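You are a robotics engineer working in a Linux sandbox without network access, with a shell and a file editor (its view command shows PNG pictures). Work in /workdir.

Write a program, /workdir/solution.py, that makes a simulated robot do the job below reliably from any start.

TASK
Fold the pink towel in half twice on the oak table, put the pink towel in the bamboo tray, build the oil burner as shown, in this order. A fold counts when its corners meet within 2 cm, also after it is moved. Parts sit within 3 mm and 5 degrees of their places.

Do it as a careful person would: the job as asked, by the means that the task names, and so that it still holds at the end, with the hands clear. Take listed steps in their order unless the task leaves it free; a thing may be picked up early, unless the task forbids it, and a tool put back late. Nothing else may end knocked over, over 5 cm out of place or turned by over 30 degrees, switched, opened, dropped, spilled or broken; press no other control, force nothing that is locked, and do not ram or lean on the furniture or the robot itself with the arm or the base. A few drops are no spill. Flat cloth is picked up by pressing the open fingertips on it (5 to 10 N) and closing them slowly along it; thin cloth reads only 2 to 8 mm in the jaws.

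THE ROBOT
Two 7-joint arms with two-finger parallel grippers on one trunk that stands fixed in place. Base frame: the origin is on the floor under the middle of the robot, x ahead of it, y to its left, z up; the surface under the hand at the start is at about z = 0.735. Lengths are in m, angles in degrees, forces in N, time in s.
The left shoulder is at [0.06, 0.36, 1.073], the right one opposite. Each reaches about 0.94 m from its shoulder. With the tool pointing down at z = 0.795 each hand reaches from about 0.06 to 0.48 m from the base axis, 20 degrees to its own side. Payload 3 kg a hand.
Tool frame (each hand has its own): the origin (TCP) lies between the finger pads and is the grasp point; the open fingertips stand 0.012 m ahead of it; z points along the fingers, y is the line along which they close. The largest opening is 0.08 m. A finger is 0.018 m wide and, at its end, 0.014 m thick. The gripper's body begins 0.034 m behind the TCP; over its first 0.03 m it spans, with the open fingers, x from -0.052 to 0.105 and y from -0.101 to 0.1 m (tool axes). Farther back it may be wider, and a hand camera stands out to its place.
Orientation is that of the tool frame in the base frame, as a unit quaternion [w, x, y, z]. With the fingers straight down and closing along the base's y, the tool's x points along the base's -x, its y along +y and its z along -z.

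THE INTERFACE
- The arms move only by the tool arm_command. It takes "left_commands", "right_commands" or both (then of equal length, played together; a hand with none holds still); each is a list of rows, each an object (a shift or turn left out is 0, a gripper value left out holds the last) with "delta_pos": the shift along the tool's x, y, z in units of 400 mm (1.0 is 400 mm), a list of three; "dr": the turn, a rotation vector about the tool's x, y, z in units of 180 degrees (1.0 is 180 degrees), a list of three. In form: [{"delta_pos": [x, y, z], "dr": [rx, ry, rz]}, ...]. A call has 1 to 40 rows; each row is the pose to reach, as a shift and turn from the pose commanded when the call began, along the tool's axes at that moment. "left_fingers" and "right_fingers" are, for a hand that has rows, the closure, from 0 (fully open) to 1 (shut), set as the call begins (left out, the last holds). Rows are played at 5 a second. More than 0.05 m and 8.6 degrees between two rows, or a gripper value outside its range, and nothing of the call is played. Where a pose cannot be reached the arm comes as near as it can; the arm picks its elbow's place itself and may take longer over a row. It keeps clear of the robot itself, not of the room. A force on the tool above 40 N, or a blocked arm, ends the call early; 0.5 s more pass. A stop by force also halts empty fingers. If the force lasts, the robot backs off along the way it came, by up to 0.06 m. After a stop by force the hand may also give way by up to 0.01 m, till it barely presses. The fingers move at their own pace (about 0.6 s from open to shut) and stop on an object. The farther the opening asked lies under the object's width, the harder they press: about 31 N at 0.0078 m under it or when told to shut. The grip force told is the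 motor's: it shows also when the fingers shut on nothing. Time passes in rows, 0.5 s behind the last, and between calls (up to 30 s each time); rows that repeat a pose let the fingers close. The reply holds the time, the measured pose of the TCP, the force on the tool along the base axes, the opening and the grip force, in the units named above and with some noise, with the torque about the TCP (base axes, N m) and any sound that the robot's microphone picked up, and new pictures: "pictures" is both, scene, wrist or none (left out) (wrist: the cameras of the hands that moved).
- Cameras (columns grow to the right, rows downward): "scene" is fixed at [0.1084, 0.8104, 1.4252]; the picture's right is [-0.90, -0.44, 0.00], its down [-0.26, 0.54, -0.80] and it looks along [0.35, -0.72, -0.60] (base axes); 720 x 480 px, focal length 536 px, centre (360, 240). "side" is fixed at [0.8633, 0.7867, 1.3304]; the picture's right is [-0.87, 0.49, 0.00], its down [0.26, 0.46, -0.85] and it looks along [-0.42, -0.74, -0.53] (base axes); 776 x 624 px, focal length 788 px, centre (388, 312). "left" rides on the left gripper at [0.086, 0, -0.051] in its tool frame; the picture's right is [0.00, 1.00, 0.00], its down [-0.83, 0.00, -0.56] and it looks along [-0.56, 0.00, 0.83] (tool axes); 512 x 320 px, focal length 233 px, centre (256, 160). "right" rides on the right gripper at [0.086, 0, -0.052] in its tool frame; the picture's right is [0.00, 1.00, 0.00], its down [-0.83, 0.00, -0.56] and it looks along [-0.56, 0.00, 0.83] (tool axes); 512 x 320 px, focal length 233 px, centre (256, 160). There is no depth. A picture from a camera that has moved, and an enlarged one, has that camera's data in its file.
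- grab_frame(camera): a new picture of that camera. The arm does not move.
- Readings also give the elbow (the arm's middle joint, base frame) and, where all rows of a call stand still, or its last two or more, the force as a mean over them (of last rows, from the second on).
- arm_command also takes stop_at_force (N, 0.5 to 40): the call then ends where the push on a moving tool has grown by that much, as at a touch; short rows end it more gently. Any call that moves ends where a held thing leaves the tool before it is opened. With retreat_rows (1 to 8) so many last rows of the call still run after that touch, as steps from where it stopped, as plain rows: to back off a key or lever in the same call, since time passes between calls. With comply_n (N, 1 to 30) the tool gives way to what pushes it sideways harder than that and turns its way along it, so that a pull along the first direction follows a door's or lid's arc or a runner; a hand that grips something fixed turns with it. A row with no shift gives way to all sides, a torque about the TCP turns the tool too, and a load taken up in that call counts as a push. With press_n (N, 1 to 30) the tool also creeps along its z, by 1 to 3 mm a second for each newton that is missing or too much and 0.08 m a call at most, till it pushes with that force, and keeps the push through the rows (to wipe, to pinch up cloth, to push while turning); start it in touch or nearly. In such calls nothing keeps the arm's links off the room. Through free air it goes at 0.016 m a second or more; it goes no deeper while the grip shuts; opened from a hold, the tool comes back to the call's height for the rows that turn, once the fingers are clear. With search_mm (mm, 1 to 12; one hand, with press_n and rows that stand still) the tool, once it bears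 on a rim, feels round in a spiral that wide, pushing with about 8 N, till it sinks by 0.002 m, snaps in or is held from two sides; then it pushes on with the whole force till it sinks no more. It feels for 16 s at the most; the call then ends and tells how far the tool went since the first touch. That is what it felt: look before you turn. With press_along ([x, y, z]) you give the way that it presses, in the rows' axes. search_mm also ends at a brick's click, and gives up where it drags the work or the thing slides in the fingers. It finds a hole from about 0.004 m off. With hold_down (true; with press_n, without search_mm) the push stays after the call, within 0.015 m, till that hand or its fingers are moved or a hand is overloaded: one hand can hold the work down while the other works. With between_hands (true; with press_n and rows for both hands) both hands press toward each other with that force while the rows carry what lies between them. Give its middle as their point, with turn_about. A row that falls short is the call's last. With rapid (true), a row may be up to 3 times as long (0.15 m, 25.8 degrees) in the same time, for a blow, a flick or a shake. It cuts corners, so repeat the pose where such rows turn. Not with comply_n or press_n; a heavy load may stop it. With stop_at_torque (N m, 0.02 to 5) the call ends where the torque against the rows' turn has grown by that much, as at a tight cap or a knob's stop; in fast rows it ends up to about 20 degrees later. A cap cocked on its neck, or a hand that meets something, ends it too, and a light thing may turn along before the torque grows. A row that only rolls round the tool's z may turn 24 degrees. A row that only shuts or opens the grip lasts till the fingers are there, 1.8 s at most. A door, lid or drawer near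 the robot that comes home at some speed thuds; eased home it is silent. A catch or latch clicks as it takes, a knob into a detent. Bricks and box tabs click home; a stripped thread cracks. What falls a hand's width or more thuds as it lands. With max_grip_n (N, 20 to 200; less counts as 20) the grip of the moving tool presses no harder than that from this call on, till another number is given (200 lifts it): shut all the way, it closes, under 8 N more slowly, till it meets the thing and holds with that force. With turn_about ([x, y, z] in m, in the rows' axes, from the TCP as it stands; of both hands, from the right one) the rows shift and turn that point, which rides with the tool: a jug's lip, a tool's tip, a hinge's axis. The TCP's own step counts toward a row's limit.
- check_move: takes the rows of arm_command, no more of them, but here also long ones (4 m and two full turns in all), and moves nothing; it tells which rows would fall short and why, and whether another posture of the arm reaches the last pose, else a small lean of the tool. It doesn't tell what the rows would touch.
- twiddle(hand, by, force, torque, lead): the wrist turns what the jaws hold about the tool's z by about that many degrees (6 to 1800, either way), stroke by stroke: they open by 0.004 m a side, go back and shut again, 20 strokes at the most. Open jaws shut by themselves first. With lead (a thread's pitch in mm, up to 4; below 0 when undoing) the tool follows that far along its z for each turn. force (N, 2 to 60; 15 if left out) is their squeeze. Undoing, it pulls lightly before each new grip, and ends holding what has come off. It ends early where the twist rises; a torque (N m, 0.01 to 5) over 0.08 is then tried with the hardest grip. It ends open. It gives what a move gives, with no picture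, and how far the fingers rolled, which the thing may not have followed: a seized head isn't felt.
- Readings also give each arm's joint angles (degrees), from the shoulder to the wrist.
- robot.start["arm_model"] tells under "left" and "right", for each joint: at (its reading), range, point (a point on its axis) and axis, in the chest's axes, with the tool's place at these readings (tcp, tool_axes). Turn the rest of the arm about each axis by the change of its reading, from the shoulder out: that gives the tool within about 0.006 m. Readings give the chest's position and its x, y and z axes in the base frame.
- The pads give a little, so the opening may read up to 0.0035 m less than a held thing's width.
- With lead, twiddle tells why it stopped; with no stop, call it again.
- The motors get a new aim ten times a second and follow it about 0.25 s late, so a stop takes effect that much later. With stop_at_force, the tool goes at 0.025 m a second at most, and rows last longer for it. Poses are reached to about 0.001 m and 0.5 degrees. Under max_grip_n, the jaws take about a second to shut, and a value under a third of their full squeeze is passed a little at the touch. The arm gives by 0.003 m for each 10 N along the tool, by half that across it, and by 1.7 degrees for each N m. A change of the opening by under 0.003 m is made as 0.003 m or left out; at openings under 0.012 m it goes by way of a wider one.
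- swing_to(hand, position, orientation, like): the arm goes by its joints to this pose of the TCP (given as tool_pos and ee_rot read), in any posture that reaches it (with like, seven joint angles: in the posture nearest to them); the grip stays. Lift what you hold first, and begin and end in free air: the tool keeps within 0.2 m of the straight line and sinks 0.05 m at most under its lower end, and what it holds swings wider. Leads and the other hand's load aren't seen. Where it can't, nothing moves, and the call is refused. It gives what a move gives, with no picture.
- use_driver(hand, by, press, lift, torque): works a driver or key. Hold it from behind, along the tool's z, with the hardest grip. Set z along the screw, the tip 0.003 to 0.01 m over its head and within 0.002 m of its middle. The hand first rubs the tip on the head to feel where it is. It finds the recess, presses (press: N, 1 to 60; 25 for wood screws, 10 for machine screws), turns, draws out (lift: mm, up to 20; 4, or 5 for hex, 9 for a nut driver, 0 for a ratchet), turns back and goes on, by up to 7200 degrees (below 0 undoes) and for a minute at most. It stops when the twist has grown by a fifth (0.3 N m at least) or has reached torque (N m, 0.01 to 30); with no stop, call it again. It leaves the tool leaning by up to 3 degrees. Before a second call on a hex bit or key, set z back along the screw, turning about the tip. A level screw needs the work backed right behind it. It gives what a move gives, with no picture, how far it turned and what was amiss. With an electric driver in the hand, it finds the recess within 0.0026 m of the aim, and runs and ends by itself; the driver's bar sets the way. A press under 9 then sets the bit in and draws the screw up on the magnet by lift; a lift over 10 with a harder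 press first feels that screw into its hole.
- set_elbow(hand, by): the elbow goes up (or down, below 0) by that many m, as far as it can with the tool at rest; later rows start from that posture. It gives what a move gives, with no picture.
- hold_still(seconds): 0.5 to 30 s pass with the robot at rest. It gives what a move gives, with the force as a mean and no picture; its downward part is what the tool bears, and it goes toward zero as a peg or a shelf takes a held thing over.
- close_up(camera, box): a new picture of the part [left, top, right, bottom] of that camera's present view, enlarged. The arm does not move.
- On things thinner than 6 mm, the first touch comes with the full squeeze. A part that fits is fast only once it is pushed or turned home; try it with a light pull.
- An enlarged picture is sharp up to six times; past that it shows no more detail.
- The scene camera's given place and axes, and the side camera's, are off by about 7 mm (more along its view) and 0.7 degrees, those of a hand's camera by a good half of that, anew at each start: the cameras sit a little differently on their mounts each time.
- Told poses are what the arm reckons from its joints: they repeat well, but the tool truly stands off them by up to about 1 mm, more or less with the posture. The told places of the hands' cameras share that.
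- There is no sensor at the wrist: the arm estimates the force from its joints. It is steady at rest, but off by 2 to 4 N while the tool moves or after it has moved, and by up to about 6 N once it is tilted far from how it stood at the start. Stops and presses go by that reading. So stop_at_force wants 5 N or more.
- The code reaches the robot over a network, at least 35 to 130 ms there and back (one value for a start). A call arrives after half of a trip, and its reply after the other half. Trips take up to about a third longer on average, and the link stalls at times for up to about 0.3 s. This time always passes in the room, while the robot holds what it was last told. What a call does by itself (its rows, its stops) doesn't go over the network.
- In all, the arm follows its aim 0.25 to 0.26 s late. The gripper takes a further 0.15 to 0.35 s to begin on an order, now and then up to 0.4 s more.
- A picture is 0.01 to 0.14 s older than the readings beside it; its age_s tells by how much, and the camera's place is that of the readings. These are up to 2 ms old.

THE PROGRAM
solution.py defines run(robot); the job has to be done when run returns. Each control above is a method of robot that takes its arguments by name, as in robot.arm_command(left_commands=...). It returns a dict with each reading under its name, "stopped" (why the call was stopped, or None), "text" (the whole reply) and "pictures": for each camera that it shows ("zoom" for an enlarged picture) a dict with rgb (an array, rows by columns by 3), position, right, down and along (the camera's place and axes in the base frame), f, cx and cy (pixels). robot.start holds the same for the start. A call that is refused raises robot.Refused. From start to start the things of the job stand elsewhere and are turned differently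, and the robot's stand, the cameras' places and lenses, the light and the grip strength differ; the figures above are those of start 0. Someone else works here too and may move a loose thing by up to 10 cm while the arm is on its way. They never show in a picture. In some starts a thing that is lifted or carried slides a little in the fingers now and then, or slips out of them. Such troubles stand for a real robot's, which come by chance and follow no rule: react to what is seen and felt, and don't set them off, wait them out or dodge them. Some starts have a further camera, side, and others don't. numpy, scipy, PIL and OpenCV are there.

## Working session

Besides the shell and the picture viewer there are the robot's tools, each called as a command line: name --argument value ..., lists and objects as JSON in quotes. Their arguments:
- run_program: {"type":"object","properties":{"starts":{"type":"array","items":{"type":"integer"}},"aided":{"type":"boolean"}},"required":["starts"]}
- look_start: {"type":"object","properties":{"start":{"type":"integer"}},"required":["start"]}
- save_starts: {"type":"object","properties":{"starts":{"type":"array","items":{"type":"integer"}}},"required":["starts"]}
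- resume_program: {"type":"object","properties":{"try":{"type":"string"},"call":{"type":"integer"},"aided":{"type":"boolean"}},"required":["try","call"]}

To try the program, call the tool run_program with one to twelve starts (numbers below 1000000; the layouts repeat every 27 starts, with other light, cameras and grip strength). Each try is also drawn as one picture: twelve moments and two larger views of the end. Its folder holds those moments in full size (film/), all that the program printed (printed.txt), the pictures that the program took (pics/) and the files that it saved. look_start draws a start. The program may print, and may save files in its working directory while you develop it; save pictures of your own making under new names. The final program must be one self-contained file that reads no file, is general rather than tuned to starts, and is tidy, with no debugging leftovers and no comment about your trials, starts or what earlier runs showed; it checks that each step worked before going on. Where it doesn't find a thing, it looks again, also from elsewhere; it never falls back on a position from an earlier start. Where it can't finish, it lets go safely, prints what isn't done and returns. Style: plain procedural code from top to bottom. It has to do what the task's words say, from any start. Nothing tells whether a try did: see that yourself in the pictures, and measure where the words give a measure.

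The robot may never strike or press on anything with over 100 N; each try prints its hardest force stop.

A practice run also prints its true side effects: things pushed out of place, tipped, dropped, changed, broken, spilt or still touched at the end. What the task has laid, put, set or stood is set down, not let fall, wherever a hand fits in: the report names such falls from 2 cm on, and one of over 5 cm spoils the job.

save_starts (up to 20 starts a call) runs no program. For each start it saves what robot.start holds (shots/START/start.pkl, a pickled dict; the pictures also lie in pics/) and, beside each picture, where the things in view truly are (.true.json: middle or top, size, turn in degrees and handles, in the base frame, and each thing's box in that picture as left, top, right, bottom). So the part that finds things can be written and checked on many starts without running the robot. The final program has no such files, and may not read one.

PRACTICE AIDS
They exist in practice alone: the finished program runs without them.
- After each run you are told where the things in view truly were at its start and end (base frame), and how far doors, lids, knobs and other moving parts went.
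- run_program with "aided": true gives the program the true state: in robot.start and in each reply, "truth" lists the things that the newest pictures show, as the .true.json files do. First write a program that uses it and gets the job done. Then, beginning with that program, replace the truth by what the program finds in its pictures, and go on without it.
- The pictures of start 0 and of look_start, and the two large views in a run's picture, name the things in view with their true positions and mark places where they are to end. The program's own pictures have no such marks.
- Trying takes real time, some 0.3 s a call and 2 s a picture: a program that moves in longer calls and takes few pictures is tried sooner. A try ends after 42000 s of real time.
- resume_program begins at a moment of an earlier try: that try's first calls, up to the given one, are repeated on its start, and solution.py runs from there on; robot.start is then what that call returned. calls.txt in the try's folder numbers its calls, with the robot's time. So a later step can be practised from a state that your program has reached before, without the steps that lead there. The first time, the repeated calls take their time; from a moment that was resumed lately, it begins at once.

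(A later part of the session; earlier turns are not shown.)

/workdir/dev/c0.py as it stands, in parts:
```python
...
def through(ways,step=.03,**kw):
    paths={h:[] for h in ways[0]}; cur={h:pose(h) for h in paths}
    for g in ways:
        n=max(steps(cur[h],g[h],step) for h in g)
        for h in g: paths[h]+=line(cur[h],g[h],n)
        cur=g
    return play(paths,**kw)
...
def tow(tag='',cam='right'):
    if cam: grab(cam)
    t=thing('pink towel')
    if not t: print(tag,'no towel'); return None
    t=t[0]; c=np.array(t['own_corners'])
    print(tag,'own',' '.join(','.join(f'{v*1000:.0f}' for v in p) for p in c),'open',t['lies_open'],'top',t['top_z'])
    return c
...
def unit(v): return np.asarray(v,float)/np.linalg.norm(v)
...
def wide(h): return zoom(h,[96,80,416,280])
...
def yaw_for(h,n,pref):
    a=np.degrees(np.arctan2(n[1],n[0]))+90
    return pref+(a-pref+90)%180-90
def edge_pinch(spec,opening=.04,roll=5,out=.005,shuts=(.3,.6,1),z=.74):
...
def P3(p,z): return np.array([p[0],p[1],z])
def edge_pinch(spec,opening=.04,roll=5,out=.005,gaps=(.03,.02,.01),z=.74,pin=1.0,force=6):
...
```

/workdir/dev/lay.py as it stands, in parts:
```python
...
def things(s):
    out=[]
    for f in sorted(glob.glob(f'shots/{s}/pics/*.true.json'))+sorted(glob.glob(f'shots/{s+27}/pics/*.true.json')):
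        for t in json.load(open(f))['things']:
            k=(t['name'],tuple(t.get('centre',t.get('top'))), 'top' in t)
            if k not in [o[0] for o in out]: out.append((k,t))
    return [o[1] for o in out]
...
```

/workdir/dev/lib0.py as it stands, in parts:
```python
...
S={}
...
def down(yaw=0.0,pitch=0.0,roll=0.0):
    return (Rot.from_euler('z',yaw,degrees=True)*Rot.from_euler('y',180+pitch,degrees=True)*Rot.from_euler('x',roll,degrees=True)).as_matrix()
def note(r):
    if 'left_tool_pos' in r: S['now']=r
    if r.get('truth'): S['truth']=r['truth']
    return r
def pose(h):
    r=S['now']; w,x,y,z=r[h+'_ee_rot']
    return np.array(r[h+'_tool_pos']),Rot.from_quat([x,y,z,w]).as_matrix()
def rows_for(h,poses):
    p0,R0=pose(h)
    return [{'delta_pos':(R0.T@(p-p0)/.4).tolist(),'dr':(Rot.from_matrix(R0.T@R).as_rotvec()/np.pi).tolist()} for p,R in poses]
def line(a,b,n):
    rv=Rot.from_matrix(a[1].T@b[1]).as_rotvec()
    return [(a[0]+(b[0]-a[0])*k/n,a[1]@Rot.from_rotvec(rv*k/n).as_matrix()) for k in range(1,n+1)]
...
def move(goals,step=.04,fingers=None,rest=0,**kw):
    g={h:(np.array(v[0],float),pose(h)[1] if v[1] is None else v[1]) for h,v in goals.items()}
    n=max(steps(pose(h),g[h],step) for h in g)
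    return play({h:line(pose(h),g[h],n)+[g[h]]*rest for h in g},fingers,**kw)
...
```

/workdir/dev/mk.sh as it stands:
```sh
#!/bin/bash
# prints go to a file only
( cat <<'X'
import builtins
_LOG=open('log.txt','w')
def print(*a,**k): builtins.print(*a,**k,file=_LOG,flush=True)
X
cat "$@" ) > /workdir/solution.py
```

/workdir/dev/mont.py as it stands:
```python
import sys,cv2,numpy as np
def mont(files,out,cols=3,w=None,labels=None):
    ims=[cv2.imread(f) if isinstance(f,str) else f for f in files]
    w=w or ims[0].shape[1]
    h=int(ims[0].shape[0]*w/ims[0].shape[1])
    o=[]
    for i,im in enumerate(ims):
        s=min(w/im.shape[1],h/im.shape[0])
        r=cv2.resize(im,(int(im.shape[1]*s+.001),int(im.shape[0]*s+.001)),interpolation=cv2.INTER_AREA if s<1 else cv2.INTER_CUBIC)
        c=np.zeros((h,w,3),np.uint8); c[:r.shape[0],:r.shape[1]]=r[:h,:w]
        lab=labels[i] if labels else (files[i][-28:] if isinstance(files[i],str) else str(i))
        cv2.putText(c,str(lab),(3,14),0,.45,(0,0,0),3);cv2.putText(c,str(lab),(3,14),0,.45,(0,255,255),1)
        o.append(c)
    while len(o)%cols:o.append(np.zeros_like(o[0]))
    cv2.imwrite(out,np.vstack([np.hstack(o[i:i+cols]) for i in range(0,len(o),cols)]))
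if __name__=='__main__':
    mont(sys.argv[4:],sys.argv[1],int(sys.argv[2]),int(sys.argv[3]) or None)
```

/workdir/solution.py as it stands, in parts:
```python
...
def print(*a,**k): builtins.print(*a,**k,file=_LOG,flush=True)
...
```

```bash
cd /workdir; cat dev/e8.py; echo ------; cat dev/e10.py; echo; cat dev/lay.py; cat dev/show.py; ls tries* runs* 2>/dev/null | head -40
```

```text
def run(robot):
    S['robot']=robot; note(robot.start)
    c=tow('start','scene'); bam=thing('bamboo tray')[0]; b=np.array(bam.get('top') or bam['centre']); front=b[0]-.2; yc=b[1]+.115+.045+.197
    def inn(i,d):
        a=c[(i+1)%4]-c[i]; b=c[i-1]-c[i]; v=a/np.linalg.norm(a)+b/np.linalg.norm(b); v[2]=0
        return c[i]+d*v/np.linalg.norm(v)
    L=inn(3,.02); R=inn(2,.02)
    move({'left':((.45,.2,1.0),down(-70)),'right':((.45,-.3,1.0),down(70))})
    move({'left':((*L[:2],.85),down(-70)),'right':((*R[:2],.85),down(70))})
    pinch({'left':(P3(L,.742),down(-70)),'right':(P3(R,.742),down(70))})
    x=front+.27
    through([{'left':(P3(L,.8),down(-70)),'right':(P3(R,.8),down(70))},both(x,yc,.125,1.07)],step=.035); say('up')
    r=move(both(x,yc,.21,1.07),step=.005,stop_at_force=6); say('taut')
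    w=(pose('left')[0][1]-pose('right')[0][1])/2-.003
    through([both(front+.35,yc,w,1.05),both(front+.11,yc,w,.80),both(front+.055,yc,w,.765)]); say('laid')
    play({h:[pose(h)] for h in HANDS},{h:.5 for h in HANDS})
    move(both(front+.055,yc,w,.85))
    top(front+.2,yc); c=tow('flat')
    # fold 1
    e=unit(P3(c[0]-c[1],0)); n=np.array([e[1],-e[0],0])
    move({'left':((front+.2,yc+.2,.92),down(-90)),'right':((front+.2,yc-.2,.92),down(90))})
    G=edge_pinch({'left':(c[0]-.02*e,n,-90),'right':(c[1]+.02*e,n,90)})
    c=tow('held',None)
    RR={h:down(yaw_for(h,n,p)) for h,p in(('left',-90),('right',90))}
    E={'left':c[3]-.02*e+.042*n,'right':c[2]+.02*e+.042*n}
    def at(s,z): return {h:(P3(G[h]+(E[h]-G[h])*s,z),RR[h]) for h in HANDS}
    through([at(.02,.78),at(.2,.835),at(.5,.86),at(.8,.825),at(.97,.78),at(1,.765)],step=.025)
    play({h:[pose(h)] for h in HANDS},{h:.5 for h in HANDS})
    through([at(1,.84)],step=.02)
    top(front+.15,yc); c=tow('fold1')
    # fold 2
    A=(c[0]+c[3])/2; B=(c[1]+c[2])/2; e=unit(P3(A-B,0)); n=np.array([e[1],-e[0],0])
    G=edge_pinch({'right':(B+.055*n,-e,0)},opening=.05,roll=8,z=.742)['right']
    c=tow('held',None); A=(c[0]+c[3])/2
    R0=down(yaw_for('right',e,0)); E=A+.055*n-.048*e
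    def at(s,z): return {'right':(P3(G+(E-G)*s,z),R0)}
    through([at(.02,.785),at(.2,.86),at(.5,.90)],step=.025); wide('right'); grab('side')
    through([at(.8,.845),at(.97,.79),at(1,.775)],step=.025); wide('right'); tow('down',None)
    play({'right':[pose('right')]},{'right':.4})
    through([at(1,.85)],step=.02); wide('right')
    top(front+.15,yc+.1); c=tow('fold2')
    # carry
    A=c.mean(0)
    G=edge_pinch({'right':(A+.055*n,e,0)},opening=.07,roll=11,z=.746)['right']
    tow('held',None)
    through([{'right':(P3(G-.02*e,.8),R0)},{'right':(P3(G-.12*e,.96),R0)}],step=.025); say('lifted'); wide('right'); grab('side'); tow('lifted',None)
    R1=down(-90)
    through([{'right':(P3(b+[-.09,0,0],.96),R1)},{'right':(P3(b+[-.09,0,0],.92),R1)},{'right':(P3(b+[.03,0,0],.80),R1)},{'right':(P3(b+[.06,0,0],.775),R1)}],step=.025)
    wide('right');tow('down',None)
    play({'right':[pose('right')]},{'right':.2})
    through([{'right':(P3(b+[.06,0,0],.87),R1)}],step=.02)
    top(b[0]+.04,b[1]); c=tow('end')
------
def run(robot):
    S['robot']=robot; note(robot.start)
    b=np.array([.495,-.435,.74]); front=b[0]-.2; yc=b[1]+.115+.04+.197
    B=np.array([.332,.094,0])
    through([{'left':(P3(B,z),down(-45))} for z in(.9,.82)],step=.04); move({'left':(P3(B,.79),None)},step=.01,rest=1)
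    play({'left':[pose('left')]},{'left':1},max_grip_n=20); say('bottle')
    through([{'left':(P3(p,z),down(-45))} for p,z in((B,.9),((.35,.42),.9),((.35,.42),.80))],step=.04)
    move({'left':(P3((.35,.42),.78),None)},step=.003,stop_at_force=5); say('set')
    play({'left':[pose('left')]},{'left':.3},max_grip_n=200); move({'left':(P3((.35,.42),.92),None)})
    c=tow('flat')
    e=unit(P3(c[0]-c[1],0)); n=np.array([e[1],-e[0],0])
    move({'left':((front+.2,yc+.2,.92),down(-90)),'right':((front+.2,yc-.2,.92),down(90))})
    G=edge_pinch({'left':(c[0]-.02*e,n,-90),'right':(c[1]+.02*e,n,90)})
    w=np.linalg.norm(G['left']-G['right'])/2
    through([{h:(P3(G[h],.79),pose(h)[1]) for h in HANDS},both(front+.12,yc,w,1.03),both(front+.02,yc,w,1.04)]+[both(front+.02,yc,w,1.04)]*5,step=.035); tow('hang',None)
    through([both(front+.035,yc,w,1.01),both(front+.175,yc,w,.875)],step=.025); c=tow('half',None)
    e=unit(P3(c[3]-c[2],0)); n=np.array([e[1],-e[0],0])
    RR={h:down(yaw_for(h,n,p)) for h,p in(('left',-90),('right',90))}
    E={'left':(c[3]+c[2])/2+w*e,'right':(c[3]+c[2])/2-w*e}
    def at(s,z): return {h:(P3(E[h]+n*s,z),RR[h]) for h in HANDS}
    through([at(.13,.862),at(.08,.815),at(.04,.772)],step=.02); tow('down',None)
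    wide('left');wide('right')
    through([at(.03,.77),at(.015,.768),at(-.03,.772),at(-.04,.83)],step=.015,fingers={h:.6 for h in HANDS})
    top(front+.15,yc); c=tow('fold1')
    A=(c[0]+c[3])/2; B=(c[1]+c[2])/2; e=unit(P3(A-B,0)); n=np.array([e[1],-e[0],0])
    G=edge_pinch({'right':(B+.06*n,-e,0)},opening=.044,roll=8,z=.742,out=.007,gaps=(.034,.024,.014))['right']
    c=tow('held',None); A=(c[0]+c[3])/2
    R0=down(yaw_for('right',e,0)); E=A+.06*n
    def at(s,z): return {'right':(P3(E-e*s,z),R0)}
    through([{'right':(P3(G+.005*e,.785),R0)},at(.30,.86),at(.19,.915)],step=.025); wide('right'); grab('side'); tow('top',None)
    through([at(.11,.85),at(.045,.782)],step=.02); wide('right'); tow('down',None)
    through([at(.035,.78),at(.015,.778),at(-.03,.782),at(-.04,.84)],step=.015,fingers={'right':.5}); wide('right')
    top(front+.15,yc+.1); c=tow('fold2')

import json,glob,numpy as np,cv2,sys
sys.path.insert(0,'dev')
from mont import mont
def things(s):
    out=[]
    for f in sorted(glob.glob(f'shots/{s}/pics/*.true.json'))+sorted(glob.glob(f'shots/{s+27}/pics/*.true.json')):
        for t in json.load(open(f))['things']:
            k=(t['name'],tuple(t.get('centre',t.get('top'))), 'top' in t)
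            if k not in [o[0] for o in out]: out.append((k,t))
    return [o[1] for o in out]
if __name__=='__main__':
  ims=[]
  for s in range(27):
    im=np.full((400,560,3),255,np.uint8)
    P=lambda x,y:(int(280-y*400),int(400-(x-.15)*400))
    for t in things(s):
        n=t['name']
        if n=='pink towel':
            c=t['own_corners']
            for i in range(4):
                cv2.line(im,P(*c[i][:2]),P(*c[(i+1)%4][:2]),(180,100,255),1); cv2.circle(im,P(*c[i][:2]),3,(0,0,255),-1)
            continue
        if 'size' not in t: print(s,t); continue
        c=t.get('centre',t.get('top')); sz=t['size']; a=np.radians(t['yaw'])
        if abs(sz[0]-sz[1])<.002:
            col={'unlit tealight':(0,200,200),'burner chimney':(0,150,0),'oil dish':(200,0,0),'geranium oil bottle':(0,0,120)}.get(n,(0,0,0))
            cv2.circle(im,P(*c[:2]),int(sz[0]*200),col,-1)
        else:
            R=np.array([[np.cos(a),-np.sin(a)],[np.sin(a),np.cos(a)]])
            pts=[P(*(np.array(c[:2])+R@[u*sz[0]/2,v*sz[1]/2])) for u,v in[(1,1),(1,-1),(-1,-1),(-1,1)]]
            cv2.polylines(im,[np.array(pts)],True,(0,0,0),1)
    ims.append(im)
  mont(ims[:15],'tmp/a.png',4,480,labels=list(range(15)))
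  mont(ims[15:],'tmp/b.png',4,480,labels=list(range(15,27)))
  from collections import defaultdict
  S=defaultdict(set)
  for s in range(27):
    for t in things(s):
        if 'size' in t: S[t['name']].add((tuple(t['size']),t.get('tilt'),tuple(t.get('foot_top_z',()))))
  for k,v in S.items(): print(k,v)
import sys,glob,cv2,os
sys.path.insert(0,'/workdir/dev')
from mont import mont
# usage: show.py run [cols] [w] [filter] [from] [to]
run=sorted(glob.glob('/workdir/runs/*'+sys.argv[1]+'*'))[-1] if sys.argv[1]!='last' else sorted(glob.glob('/workdir/runs/*'),key=os.path.getmtime)[-1]
cols=int(sys.argv[2]) if len(sys.argv)>2 else 4
w=int(sys.argv[3]) if len(sys.argv)>3 else 480
flt=sys.argv[4].split(',') if len(sys.argv)>4 else ['']
f=[x for x in sorted(glob.glob(run+'/pics/*.png')) if '/000_' not in x and any(k in os.path.basename(x) for k in flt)]
if len(sys.argv)>5: f=f[int(sys.argv[5]):int(sys.argv[6]) if len(sys.argv)>6 else None]
ims=[cv2.imread(x) for x in f]
mont(ims,'/workdir/tmp/a.png',cols,w,labels=[os.path.basename(x) for x in f]); print(run,len(f))
runs:
003_start0
004_start0
005_start0
006_start19
006_start21
006_start22
007_start19
008_start19
009_start19
010_start11
010_start19
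010_start21
010_start46
011_start21
012_start21
```

View /workdir/start0/pics/000_scene.png

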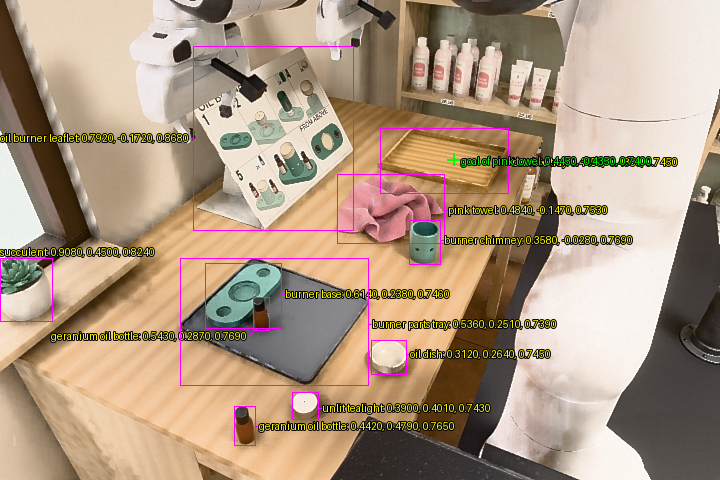

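View /workdir/start0/pics/000_side.png

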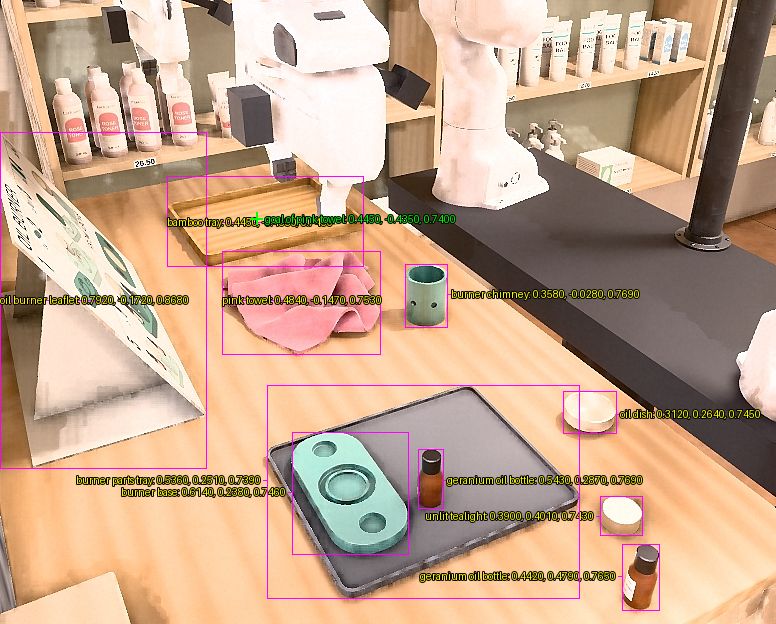

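```bash
cd /workdir; ls runs/012_start21 runs/012_start21/pics; cat runs/012_start21/calls.txt | cut -c1-150; cat shots/21/pics/000_scene.true.json | head -c 3500
```

```text
runs/012_start21:
calls.txt
film
film.png
log.txt
pics
printed.txt
solution.py

runs/012_start21/pics:
032_right.json
032_right.png
038_zoom.json
038_zoom.png
039_zoom.json
039_zoom.png
045_zoom.json
045_zoom.png
046_zoom.json
046_zoom.png
051_zoom.json
051_zoom.png
052_zoom.json
052_zoom.png
056_right.json
056_right.png
061_zoom.json
061_zoom.png
067_zoom.json
067_zoom.png
069_zoom.json
069_zoom.png
070_side.json
070_side.png
073_zoom.json
073_zoom.png
075_zoom.json
075_zoom.png
078_right.json
078_right.png
1 0.1 s grab_frame
2 2.7 s arm_command
3 5.4 s arm_command
4 7.2 s arm_command
5 9.1 s arm_command
6 10.3 s arm_command
7 15.8 s arm_command
8 18.6 s arm_command
9 20.3 s arm_command
10 24.4 s arm_command
11 25.6 s arm_command
12 26.7 s arm_command
13 29.6 s arm_command
14 29.7 s grab_frame
15 32.6 s arm_command
16 35.0 s arm_command
17 36.3 s arm_command
18 39.5 s arm_command
19 43.8 s arm_command
20 45.3 s arm_command
21 46.7 s arm_command
22 49.0 s arm_command
23 49.0 s grab_frame
24 51.5 s arm_command
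25 53.4 s arm_command
26 55.0 s arm_command
27 56.1 s arm_command
28 56.2 s close_up
29 56.2 s close_up
30 57.2 s arm_command
31 58.6 s arm_command
32 59.5 s arm_command
33 61.3 s arm_command
34 61.3 s close_up
35 61.4 s close_up
36 65.7 s arm_command
37 68.4 s arm_command
38 70.8 s arm_command
39 70.8 s close_up
40 70.8 s close_up
41 73.7 s arm_command
42 75.2 s arm_command
43 75.3 s grab_frame
44 76.5 s arm_command
45 81.1 s arm_command
46 82.2 s arm_command
47 82.2 s close_up
48 83.7 s arm_command
49 84.6 s arm_command
50 85.6 s arm_command
51 87.2 s arm_command
52 87.3 s close_up
53 90.2 s arm_command
54 90.2 s close_up
55 90.2 s grab_frame
56 93.0 s arm_command
57 93.0 s close_up
58 94.5 s arm_command
59 94.5 s close_up
60 98.1 s arm_command
61 98.1 s grab_frame
{"time_s": 0.0, "things": [{"name": "pink towel", "centre": [0.523, -0.049, 0.754], "corners": [[0.406, -0.089, 0.738], [0.601, -0.174, 0.749], [0.605, 0.035, 0.738], [0.494, 0.075, 0.742]], "top_z": 0.798, "own_corners": [[0.513, 0.021, 0.738], [0.406, -0.089, 0.738], [0.625, -0.142, 0.74], [0.582, 0.078, 0.739]], "lies_open": 0.34, "box": [291, 161, 386, 245]}, {"name": "oak table", "top": [0.635, -0.09, 0.735], "size": [1.2, 0.68], "yaw": -90.0}, {"name": "bamboo tray", "top": [0.495, -0.435, 0.74], "size": [0.214, 0.268], "yaw": -90.0}, {"name": "burner base", "centre": [0.563, 0.245, 0.746], "size": [0.17, 0.08, 0.014], "yaw": -90.0, "tilt": 0, "foot_top_z": [0.739, 0.753], "box": [250, 265, 306, 340]}, {"name": "unlit tealight", "centre": [0.548, 0.437, 0.743], "size": [0.038, 0.038, 0.016], "yaw": -107.0, "tilt": 0, "foot_top_z": [0.735, 0.751], "box": [241, 381, 265, 406]}, {"name": "burner chimney", "centre": [0.463, 0.31, 0.773], "size": [0.058, 0.058, 0.068], "yaw": -90.0, "tilt": 0, "foot_top_z":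 [0.739, 0.807], "box": [301, 309, 334, 354]}, {"name": "oil dish", "centre": [0.424, 0.449, 0.745], "size": [0.058, 0.058, 0.021], "yaw": 74.0, "tilt": 0, "foot_top_z": [0.735, 0.756], "box": [302, 396, 336, 433]}, {"name": "geranium oil bottle", "centre": [0.332, 0.094, 0.765], "size": [0.025, 0.025, 0.061], "yaw": 130.0, "tilt": 0, "foot_top_z": [0.735, 0.796], "box": [399, 244, 412, 270]}, {"name": "geranium oil bottle", "centre": [0.674, 0.238, 0.765], "size": [0.025, 0.025, 0.061], "yaw": -30.0, "tilt": 0, "foot_top_z": [0.735, 0.796], "box": [219, 270, 236, 295]}, {"name": "burner parts tray", "centre": [0.485, 0.255, 0.739], "size": [0.22, 0.27, 0.009], "yaw": -90.0, "tilt": 0, "foot_top_z": [0.735, 0.744], "box": [233, 259, 391, 379]}, {"name": "oil burner leaflet", "centre": [0.813, -0.058, 0.868], "size": [0.42, 0.193, 0.265], "yaw": -75.0, "tilt": 0, "foot_top_z": [0.735, 1.0], "box": [143, 39, 261, 250]}, {"name": "bamboo tray", "centre": [0.495, -0.435, 0.745], "size": [0.23, 0.284, 0.02], "yaw": -90.0, "tilt": 0, "foot_top_z": [0.735, 0.755], "box": [323, 87, 427, 144]}, {"name": "succulent", "centre": [0.958, 0.45, 0.824], "size": [0.084, 0.084, 0.105], "yaw": -90.0, "tilt": 0, "foot_top_z": [0.772, 0.877], "box": [0, 305, 52, 364]}]}
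```

```bash
cd /workdir; cat runs/012_start21/log.txt | cut -c1-260; python3 -c "
import pickle
s=pickle.load(open('shots/21/start.pkl','rb'))
import pprint
pprint.pprint(s['arm_model'],width=200,compact=True)
print(s['text'][:1500])
"
```

```text
[7] bottle 332,94,790 gap=18.3 g=19.7
STOP stopped in row 5 (left hand): the force on the tool passed its limit at 40 N (the readings are from after the stop); the commanded pose is now the measured one
[20] set 350,420,790 gap=18.3 g=19.8
flat own 595,113,738 639,-278,738 345,-308,741 305,79,742 open 0.99 top 0.744
[47] pinched 568,89,750 gap=4.4 g=33.0 | 606,-262,750 gap=4.6 g=19.9
hang own 315,107,1038 315,-278,1024 270,-278,765 274,110,768 open 0.16 top 1.04
half own 470,108,876 471,-280,863 313,-283,741 315,110,738 open 0.58 top 0.879
down own 355,106,773 354,-283,760 312,-283,740 315,110,738 open 0.51 top 0.776
fold1 own 316,108,744 315,-281,759 310,-282,739 315,110,738 open 0.51 top 0.759
[130] pinched 373,-250,752 gap=12.4 g=32.7
held own 316,108,744 330,-276,758 333,-262,750 315,110,738 open 0.5 top 0.762
top own 316,108,744 329,-104,919 331,-88,909 315,110,738 open 0.29 top 0.925
STOP stopped in row 11 (right hand): the force on the tool passed its limit at 46 N (the readings are from after the stop) (hand on the other arm); the commanded pose is now the measured one
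down own 316,108,744 338,14,812 340,31,804 315,110,738 open 0.27 top 0.815
STOP stopped in row 5 (right hand): the force on the tool passed its limit at 46 N (the readings are from after the stop) (hand on the other arm); the commanded pose is now the measured one
fold2 own 316,108,744 327,106,751 333,77,757 315,110,738 open 0.27 top 0.768
{'left': {'at': [4.88, 3.85, 3.64, 126.22, -0.32, 49.92, 8.75],
          'axis': [[0.0, 0.0, -1.0], [0.0851, 0.9964, 0.0], [-0.0669, 0.0057, -0.9977], [0.148, 0.989, -0.0043], [-0.7566, 0.116, 0.6436], [0.1516, 0.9884, 0.0], [-0.0004, 0.0, 1.0]],
          'point': [[0.06, 0.36, 0.0], [0.06, 0.36, 0.0], [0.0811, 0.3582, 0.3153], [0.1625, 0.346, 0.3098], [0.5056, 0.2939, 0.1258], [0.5056, 0.2939, 0.1258], [0.5926, 0.2805, 0.0188]],
          'range': [[-164.0, 164.0], [-99.0, 99.0], [-164.0, 164.0], [6.0, 174.0], [-164.0, 164.0], [-33.0, 179.0], [-209.0, 119.0]],
          'slides': [False, False, False, False, False, False, False],
          'tcp': [0.5927, 0.2805, -0.0812],
          'tool_axes': [[-1.0, -0.0006, -0.0004], [-0.0006, 1.0, 0.0], [0.0004, 0.0, -1.0]]},
 'right': {'at': [16.58, 0.08, 4.75, 130.84, -0.01, 49.08, 21.31],
           'axis': [[0.0, 0.0, 1.0], [-0.2853, 0.9584, 0.0], [0.0013, 0.0004, 1.0], [-0.3637, 0.9315, 0.0001], [0.7039, 0.2749, -0.6549], [-0.3638, 0.9315, 0.0], [0.0, 0.0, -1.0]],
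           'point': [[0.06, -0.36, 0.0], [0.06, -0.36, 0.0], [0.0604, -0.3599, 0.316], [0.1373, -0.3299, 0.3159], [0.4579, -0.2047, 0.1267], [0.4579, -0.2047, 0.1267], [0.5399, -0.1726, 0.0197]],
           'range': [[-164.0, 164.0], [-99.0, 99.0], [-164.0, 164.0], [6.0, 174.0], [-164.0, 164.0], [-33.0, 179.0], [-209.0, 119.0]],
           'slides': [False, False, False, False, False, False, False],
           'tcp': [0.5399, -0.1726, -0.0803],
           'tool_axes': [[-1.0, -0.0004, 0.0], [-0.0004, 1.0, 0.0], [0.0, 0.0, -1.0]]}}
t: 0.0
left_tool_pos: [0.5924, 0.2807, 0.9919]
left_ee_rot: [0.0, -0.001, 1.0, 0.0]
left_contact_force: [0.0, 0.0, 0.0]
left_moment: [0.0, 0.0, 0.0]
left_finger_gap: 0.08
left_grip_force: 0.1
left_joint angles: [4.9, 3.8, 3.6, 126.2, -0.3, 49.9, 8.8]
left_elbow: [0.1619, 0.3461, 1.3829]
right_tool_pos: [0.5398, -0.1724, 0.9926]
right_ee_rot: [0.0, 0.0, 1.0, 0.0]
right_contact_force: [0.0, 0.0, 0.0]
right_moment: [0.0, 0.0, 0.0]
right_finger_gap: 0.08
right_grip_force: 0.2
right_joint angles: [16.6, 0.1, 4.8, 130.8, 0.0, 49.1, 21.3]
right_elbow: [0.137, -0.33, 1.3889]
chest position: [0.0001, -0.0, 1.073]
chest axes: [[1.0, 0.0004, 0.0], [-0.0004, 1.0, 0.0], [0.0, 0.0, 1.0]]
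```

View /workdir/runs/012_start21/film.png

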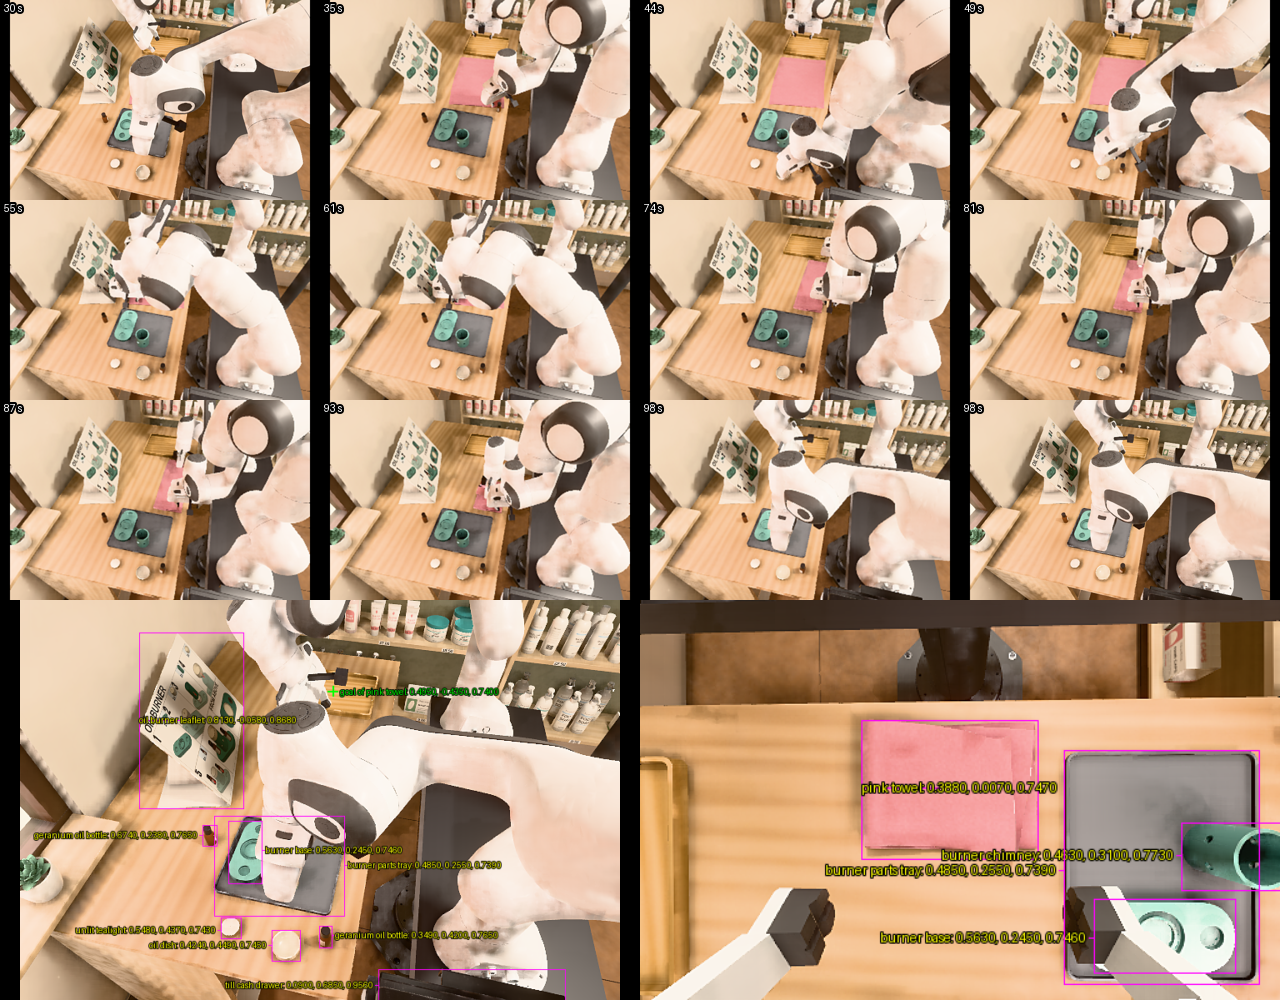

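```bash
cd /workdir; cat > dev/room.py <<'X'
import sys; sys.path.insert(0,'dev')
from lay import *
from mont import mont
ims=[]
def rect(t):
    c=t.get('centre',t.get('top')); sz=t['size']; a=np.radians(t['yaw'])
    R=np.array([[np.cos(a),-np.sin(a)],[np.sin(a),np.cos(a)]])
    return np.array([np.array(c[:2])+R@[u*sz[0]/2,v*sz[1]/2] for u,v in[(1,1),(1,-1),(-1,-1),(-1,1)]])
def dense(P): return np.concatenate([np.linspace(P[i],P[(i+1)%4],100) for i in range(4)])
for s in range(27):
    T=things(s); g=lambda n:[t for t in T if t['name']==n]
    b=g('bamboo tray')[0]; b=np.array(b.get('top') or b['centre']); front=b[0]-.2; ty=b[1]+.345; yb=b[1]+.115
    pt=dense(rect(g('burner parts tray')[0])); lf=dense(rect(g('oil burner leaflet')[0]))
    gap=lambda d:(pt[pt[:,0]<front+d][:,1].min()-yb) if (pt[:,0]<front+d).any() else 9
    tw=g('pink towel')[0]; oc=np.array(tw['own_corners'])
    print(s,'front %.3f ty %.2f yb %.3f'%(front,ty,yb),'gap',' '.join('%.3f'%gap(d) for d in(.05,.1,.17,.22,.4)),'leaf %.3f y %.2f'%(lf[:,0].min()-front,lf[lf[:,0].argmin(),1]-yb),'own',' '.join('%d,%d'%(1000*(p[0]-front),1000*(p[1]-yb)) for p in oc))
    im=np.full((330,520,3),255,np.uint8)
    P=lambda x,y:(int(360-(y-yb)*500),int(310-(x-front)*500))
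    cv2.line(im,P(front,-1),P(front,1),(0,0,0),1)
    for t in T:
        n=t['name']
        if n=='pink towel':
            c=t['own_corners']
            for i in range(4):
                cv2.line(im,P(*c[i][:2]),P(*c[(i+1)%4][:2]),(180,100,255),1); cv2.putText(im,str(i),P(*c[i][:2]),0,.5,(0,0,255))
            continue
        if 'size' not in t or n=='oak table': continue
        c=t.get('centre',t.get('top')); sz=t['size']
        if abs(sz[0]-sz[1])<.002:
            col={'unlit tealight':(0,200,200),'burner chimney':(0,150,0),'oil dish':(200,0,0),'geranium oil bottle':(0,0,120)}.get(n,(0,0,0))
            cv2.circle(im,P(*c[:2]),int(sz[0]*250),col,-1)
        else: cv2.polylines(im,[np.array([P(*p) for p in rect(t)])],True,(0,0,0),1)
    cv2.rectangle(im,P(front+.02,yb+.015),P(front+.166,yb+.409),(255,0,255),1)
    cv2.circle(im,P(front-.02,0),4,(0,0,0),-1)
    ims.append(im)
mont(ims[:16],'tmp/a.png',4,480,labels=list(range(16)))
mont(ims[16:],'tmp/b.png',4,480,labels=list(range(16,27)))
X
python3 dev/room.py
```

```text
0 front 0.245 ty -0.09 yb -0.320 gap 9.000 9.000 0.465 0.463 0.457 leaf 0.443 y -0.06 own 224,245 122,129 345,84 311,298
1 front 0.245 ty 0.01 yb -0.220 gap 9.000 0.465 0.465 0.465 0.465 leaf 0.412 y 0.47 own 302,289 165,213 374,102 408,327
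2 front 0.345 ty -0.09 yb -0.320 gap 9.000 0.465 0.465 0.465 0.465 leaf 0.372 y 0.07 own 206,314 82,219 289,135 296,355Traceback (most recent call last):
  File "/workdir/dev/room.py", line 13, in <module>
    pt=dense(rect(g('burner parts tray')[0])); lf=dense(rect(g('oil burner leaflet')[0]))
                                                             ~~~~~~~~~~~~~~~~~~~~~~~^^^
IndexError: list index out of range
```

View /workdir/tmp/a.png

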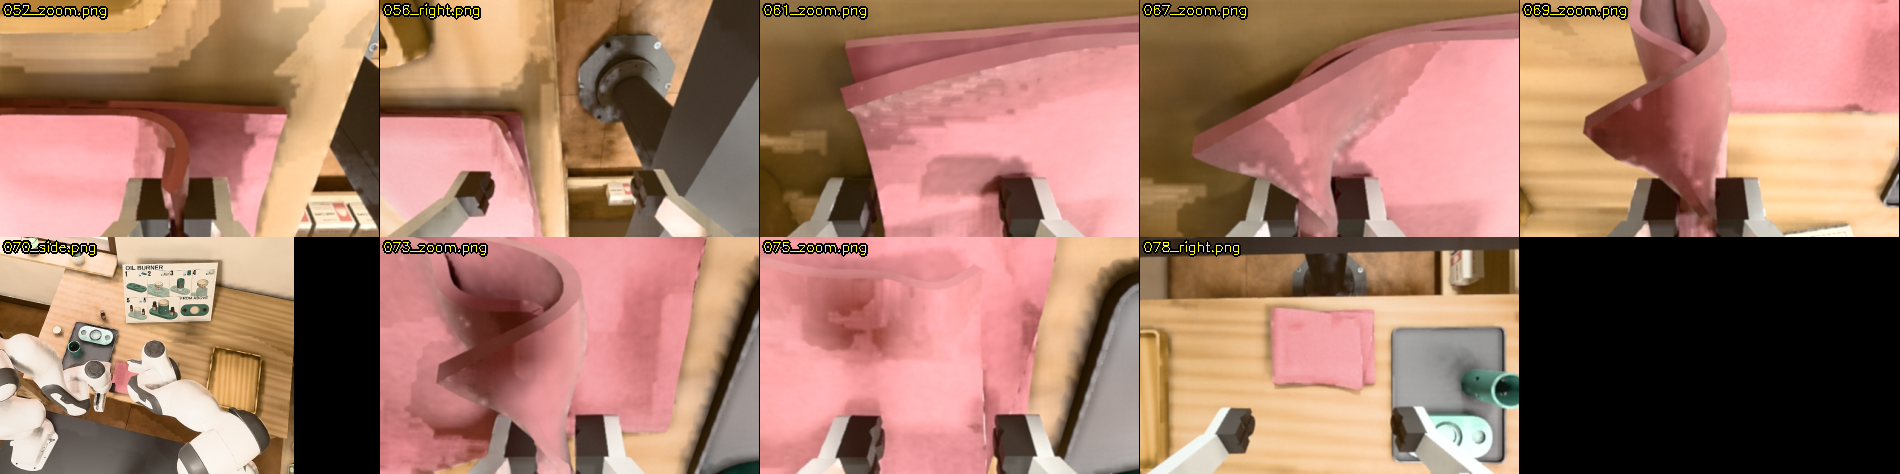

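```bash
cd /workdir; sed -i "s/lf=dense(rect(g('oil burner leaflet')\[0\]))/lf=dense(rect(g('oil burner leaflet')[0])) if g('oil burner leaflet') else np.array([[9,9.]])/" dev/room.py; python3 dev/room.py
cat > dev/c1.py <<'X'
def play(paths,fingers=None,**kw):
    n=len(next(iter(paths.values())))
    for i in range(0,n,40):
        a={h+'_commands':rows_for(h,p[i:i+40]) for h,p in paths.items()}
        for h,v in (fingers or {}).items(): a[h+'_fingers']=float(v)
        r=note(S['robot'].arm_command(**a,**kw))
        if r['stopped']: print('STOP',r['stopped']); break
        if not kw.get('press_n') and any(np.linalg.norm(pose(h)[0]-p[i:i+40][-1][0])>.008 for h,p in paths.items()): print('SHORT',r['text'][:500].replace('\n',' | ')); break
    return r
def park(h):
    s=1 if h=='left' else -1
    p,R=pose(h)
    through([{h:(P3(p,max(p[2],.93)),R)},{h:(np.array([.5,.48*s,1.08]),down(-45*s))}],step=.045)
    print('parked',h,S['now'][h+'_joint angles'],S['now'][h+'_elbow'])
X
cat > dev/e11.py <<'X'
def run(robot):
    S['robot']=robot; note(robot.start)
    b=np.array([.495,-.435,.74]); front=b[0]-.2; yc=b[1]+.115+.04+.197
    c=tow('fold1'); print(S['now']['left_joint angles'],S['now']['left_tool_pos'])
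    park('left')
    A=(c[0]+c[3])/2; B=(c[1]+c[2])/2; e=unit(P3(A-B,0)); n=np.array([e[1],-e[0],0])
    D=.045
    G=edge_pinch({'right':(B+D*n,-e,0)},opening=.044,roll=8,z=.742,out=.007,gaps=(.034,.024,.014))['right']
    c=tow('held',None); A=(c[0]+c[3])/2
    R0=down(yaw_for('right',e,0)); E=A+D*n
    def at(s,z): return {'right':(P3(E-e*s,z),R0)}
    through([{'right':(P3(G+.005*e,.785),R0)},at(.30,.86),at(.19,.915)],step=.025); wide('right'); tow('top',None)
    through([at(.11,.85),at(.045,.782)],step=.02); wide('right'); tow('down',None)
    through([at(.035,.78),at(.015,.778)],step=.015,fingers={'right':.5}); wide('right'); tow('open',None)
    through([at(-.03,.782),at(-.04,.84)],step=.015); wide('right'); tow('swept',None)
    move({'right':((front+.13,yc+.1,.9),down(0,34))}); c=tow('fold2')
X
dev/mk.sh dev/lib0.py dev/c0.py dev/c1.py dev/e11.py
```

```text
0 front 0.245 ty -0.09 yb -0.320 gap 9.000 9.000 0.465 0.463 0.457 leaf 0.443 y -0.06 own 224,245 122,129 345,84 311,298
1 front 0.245 ty 0.01 yb -0.220 gap 9.000 0.465 0.465 0.465 0.465 leaf 0.412 y 0.47 own 302,289 165,213 374,102 408,327
2 front 0.345 ty -0.09 yb -0.320 gap 9.000 0.465 0.465 0.465 0.465 leaf 0.372 y 0.07 own 206,314 82,219 289,135 296,355
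3 front 0.445 ty -0.04 yb -0.270 gap 9.000 9.000 0.421 0.413 0.387 leaf 8.555 y 9.27 own 187,278 126,134 351,164 255,367
4 front 0.445 ty -0.09 yb -0.320 gap 9.000 0.458 0.434 0.417 0.381 leaf 0.428 y 0.42 own 186,268 104,133 334,117 227,319
5 front 0.345 ty -0.09 yb -0.320 gap 9.000 0.399 0.384 0.374 0.345 leaf 0.443 y 0.12 own 228,308 112,201 330,136 295,355
6 front 0.345 ty -0.09 yb -0.320 gap 9.000 0.514 0.358 0.358 0.358 leaf 0.427 y 0.03 own 226,266 140,136 368,114 289,324
7 front 0.245 ty 0.01 yb -0.220 gap 9.000 0.465 0.465 0.465 0.465 leaf 0.426 y 0.57 own 323,260 187,183 383,69 427,297
8 front 0.295 ty -0.04 yb -0.270 gap 9.000 0.465 0.465 0.465 0.465 leaf 0.446 y -0.01 own 203,327 136,186 365,196 246,393
9 front 0.295 ty -0.09 yb -0.320 gap 9.000 9.000 0.382 0.381 0.378 leaf 0.442 y -0.07 own 262,317 135,232 337,136 317,348
10 front 0.345 ty 0.01 yb -0.220 gap 9.000 0.465 0.465 0.465 0.465 leaf 0.367 y 0.09 own 198,276 87,173 309,118 272,330
11 front 0.295 ty -0.09 yb -0.320 gap 9.000 0.475 0.474 0.473 0.471 leaf 0.384 y 0.15 own 156,284 85,147 317,160 189,352
12 front 0.395 ty -0.04 yb -0.270 gap 9.000 0.399 0.390 0.384 0.369 leaf 0.382 y -0.09 own 240,244 132,135 351,80 317,305
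13 front 0.445 ty -0.09 yb -0.320 gap 9.000 0.460 0.460 0.460 0.460 leaf 8.555 y 9.32 own 196,243 102,121 328,93 250,311
14 front 0.295 ty 0.06 yb -0.170 gap 9.000 9.000 0.347 0.347 0.347 leaf 0.440 y 0.08 own 252,287 216,133 429,196 300,351
15 front 0.395 ty -0.04 yb -0.270 gap 9.000 0.475 0.442 0.419 0.365 leaf 0.447 y 0.43 own 223,247 113,137 328,75 339,289
16 front 0.345 ty -0.09 yb -0.320 gap 9.000 9.000 0.593 0.570 0.495 leaf 0.434 y 0.06 own 211,229 149,85 377,107 277,299
17 front 0.345 ty -0.09 yb -0.320 gap 9.000 0.465 0.465 0.465 0.465 leaf 0.383 y -0.04 own 154,293 105,147 328,195 192,373
18 front 0.245 ty -0.04 yb -0.270 gap 0.446 0.445 0.444 0.443 0.442 leaf 0.424 y 0.04 own 235,317 128,205 347,150 320,363
19 front 0.295 ty -0.04 yb -0.270 gap 9.000 0.520 0.508 0.499 0.473 leaf 0.425 y 0.49 own 235,243 101,167 306,53 344,277
20 front 0.345 ty -0.09 yb -0.320 gap 9.000 0.626 0.473 0.473 0.473 leaf 0.368 y 0.34 own 259,291 182,155 406,147 359,359
21 front 0.295 ty -0.09 yb -0.320 gap 9.000 0.465 0.465 0.465 0.465 leaf 0.370 y 0.44 own 218,341 111,231 330,178 287,398
22 front 0.445 ty -0.09 yb -0.320 gap 9.000 0.398 0.398 0.398 0.398 leaf 8.555 y 9.32 own 216,246 113,132 334,88 299,300
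23 front 0.345 ty -0.09 yb -0.320 gap 9.000 0.465 0.465 0.465 0.465 leaf 0.416 y 0.48 own 296,232 168,144 373,52 382,268
24 front 0.245 ty -0.09 yb -0.320 gap 9.000 0.465 0.465 0.465 0.465 leaf 0.385 y 0.48 own 307,280 219,153 436,119 367,342
25 front 0.245 ty 0.01 yb -0.220 gap 9.000 9.000 0.510 0.498 0.457 leaf 0.369 y 0.31 own 294,287 179,186 391,109 352,335
26 front 0.395 ty -0.04 yb -0.270 gap 9.000 9.000 0.442 0.434 0.402 leaf 0.377 y -0.05 own 223,285 190,131 397,194 247,357
```

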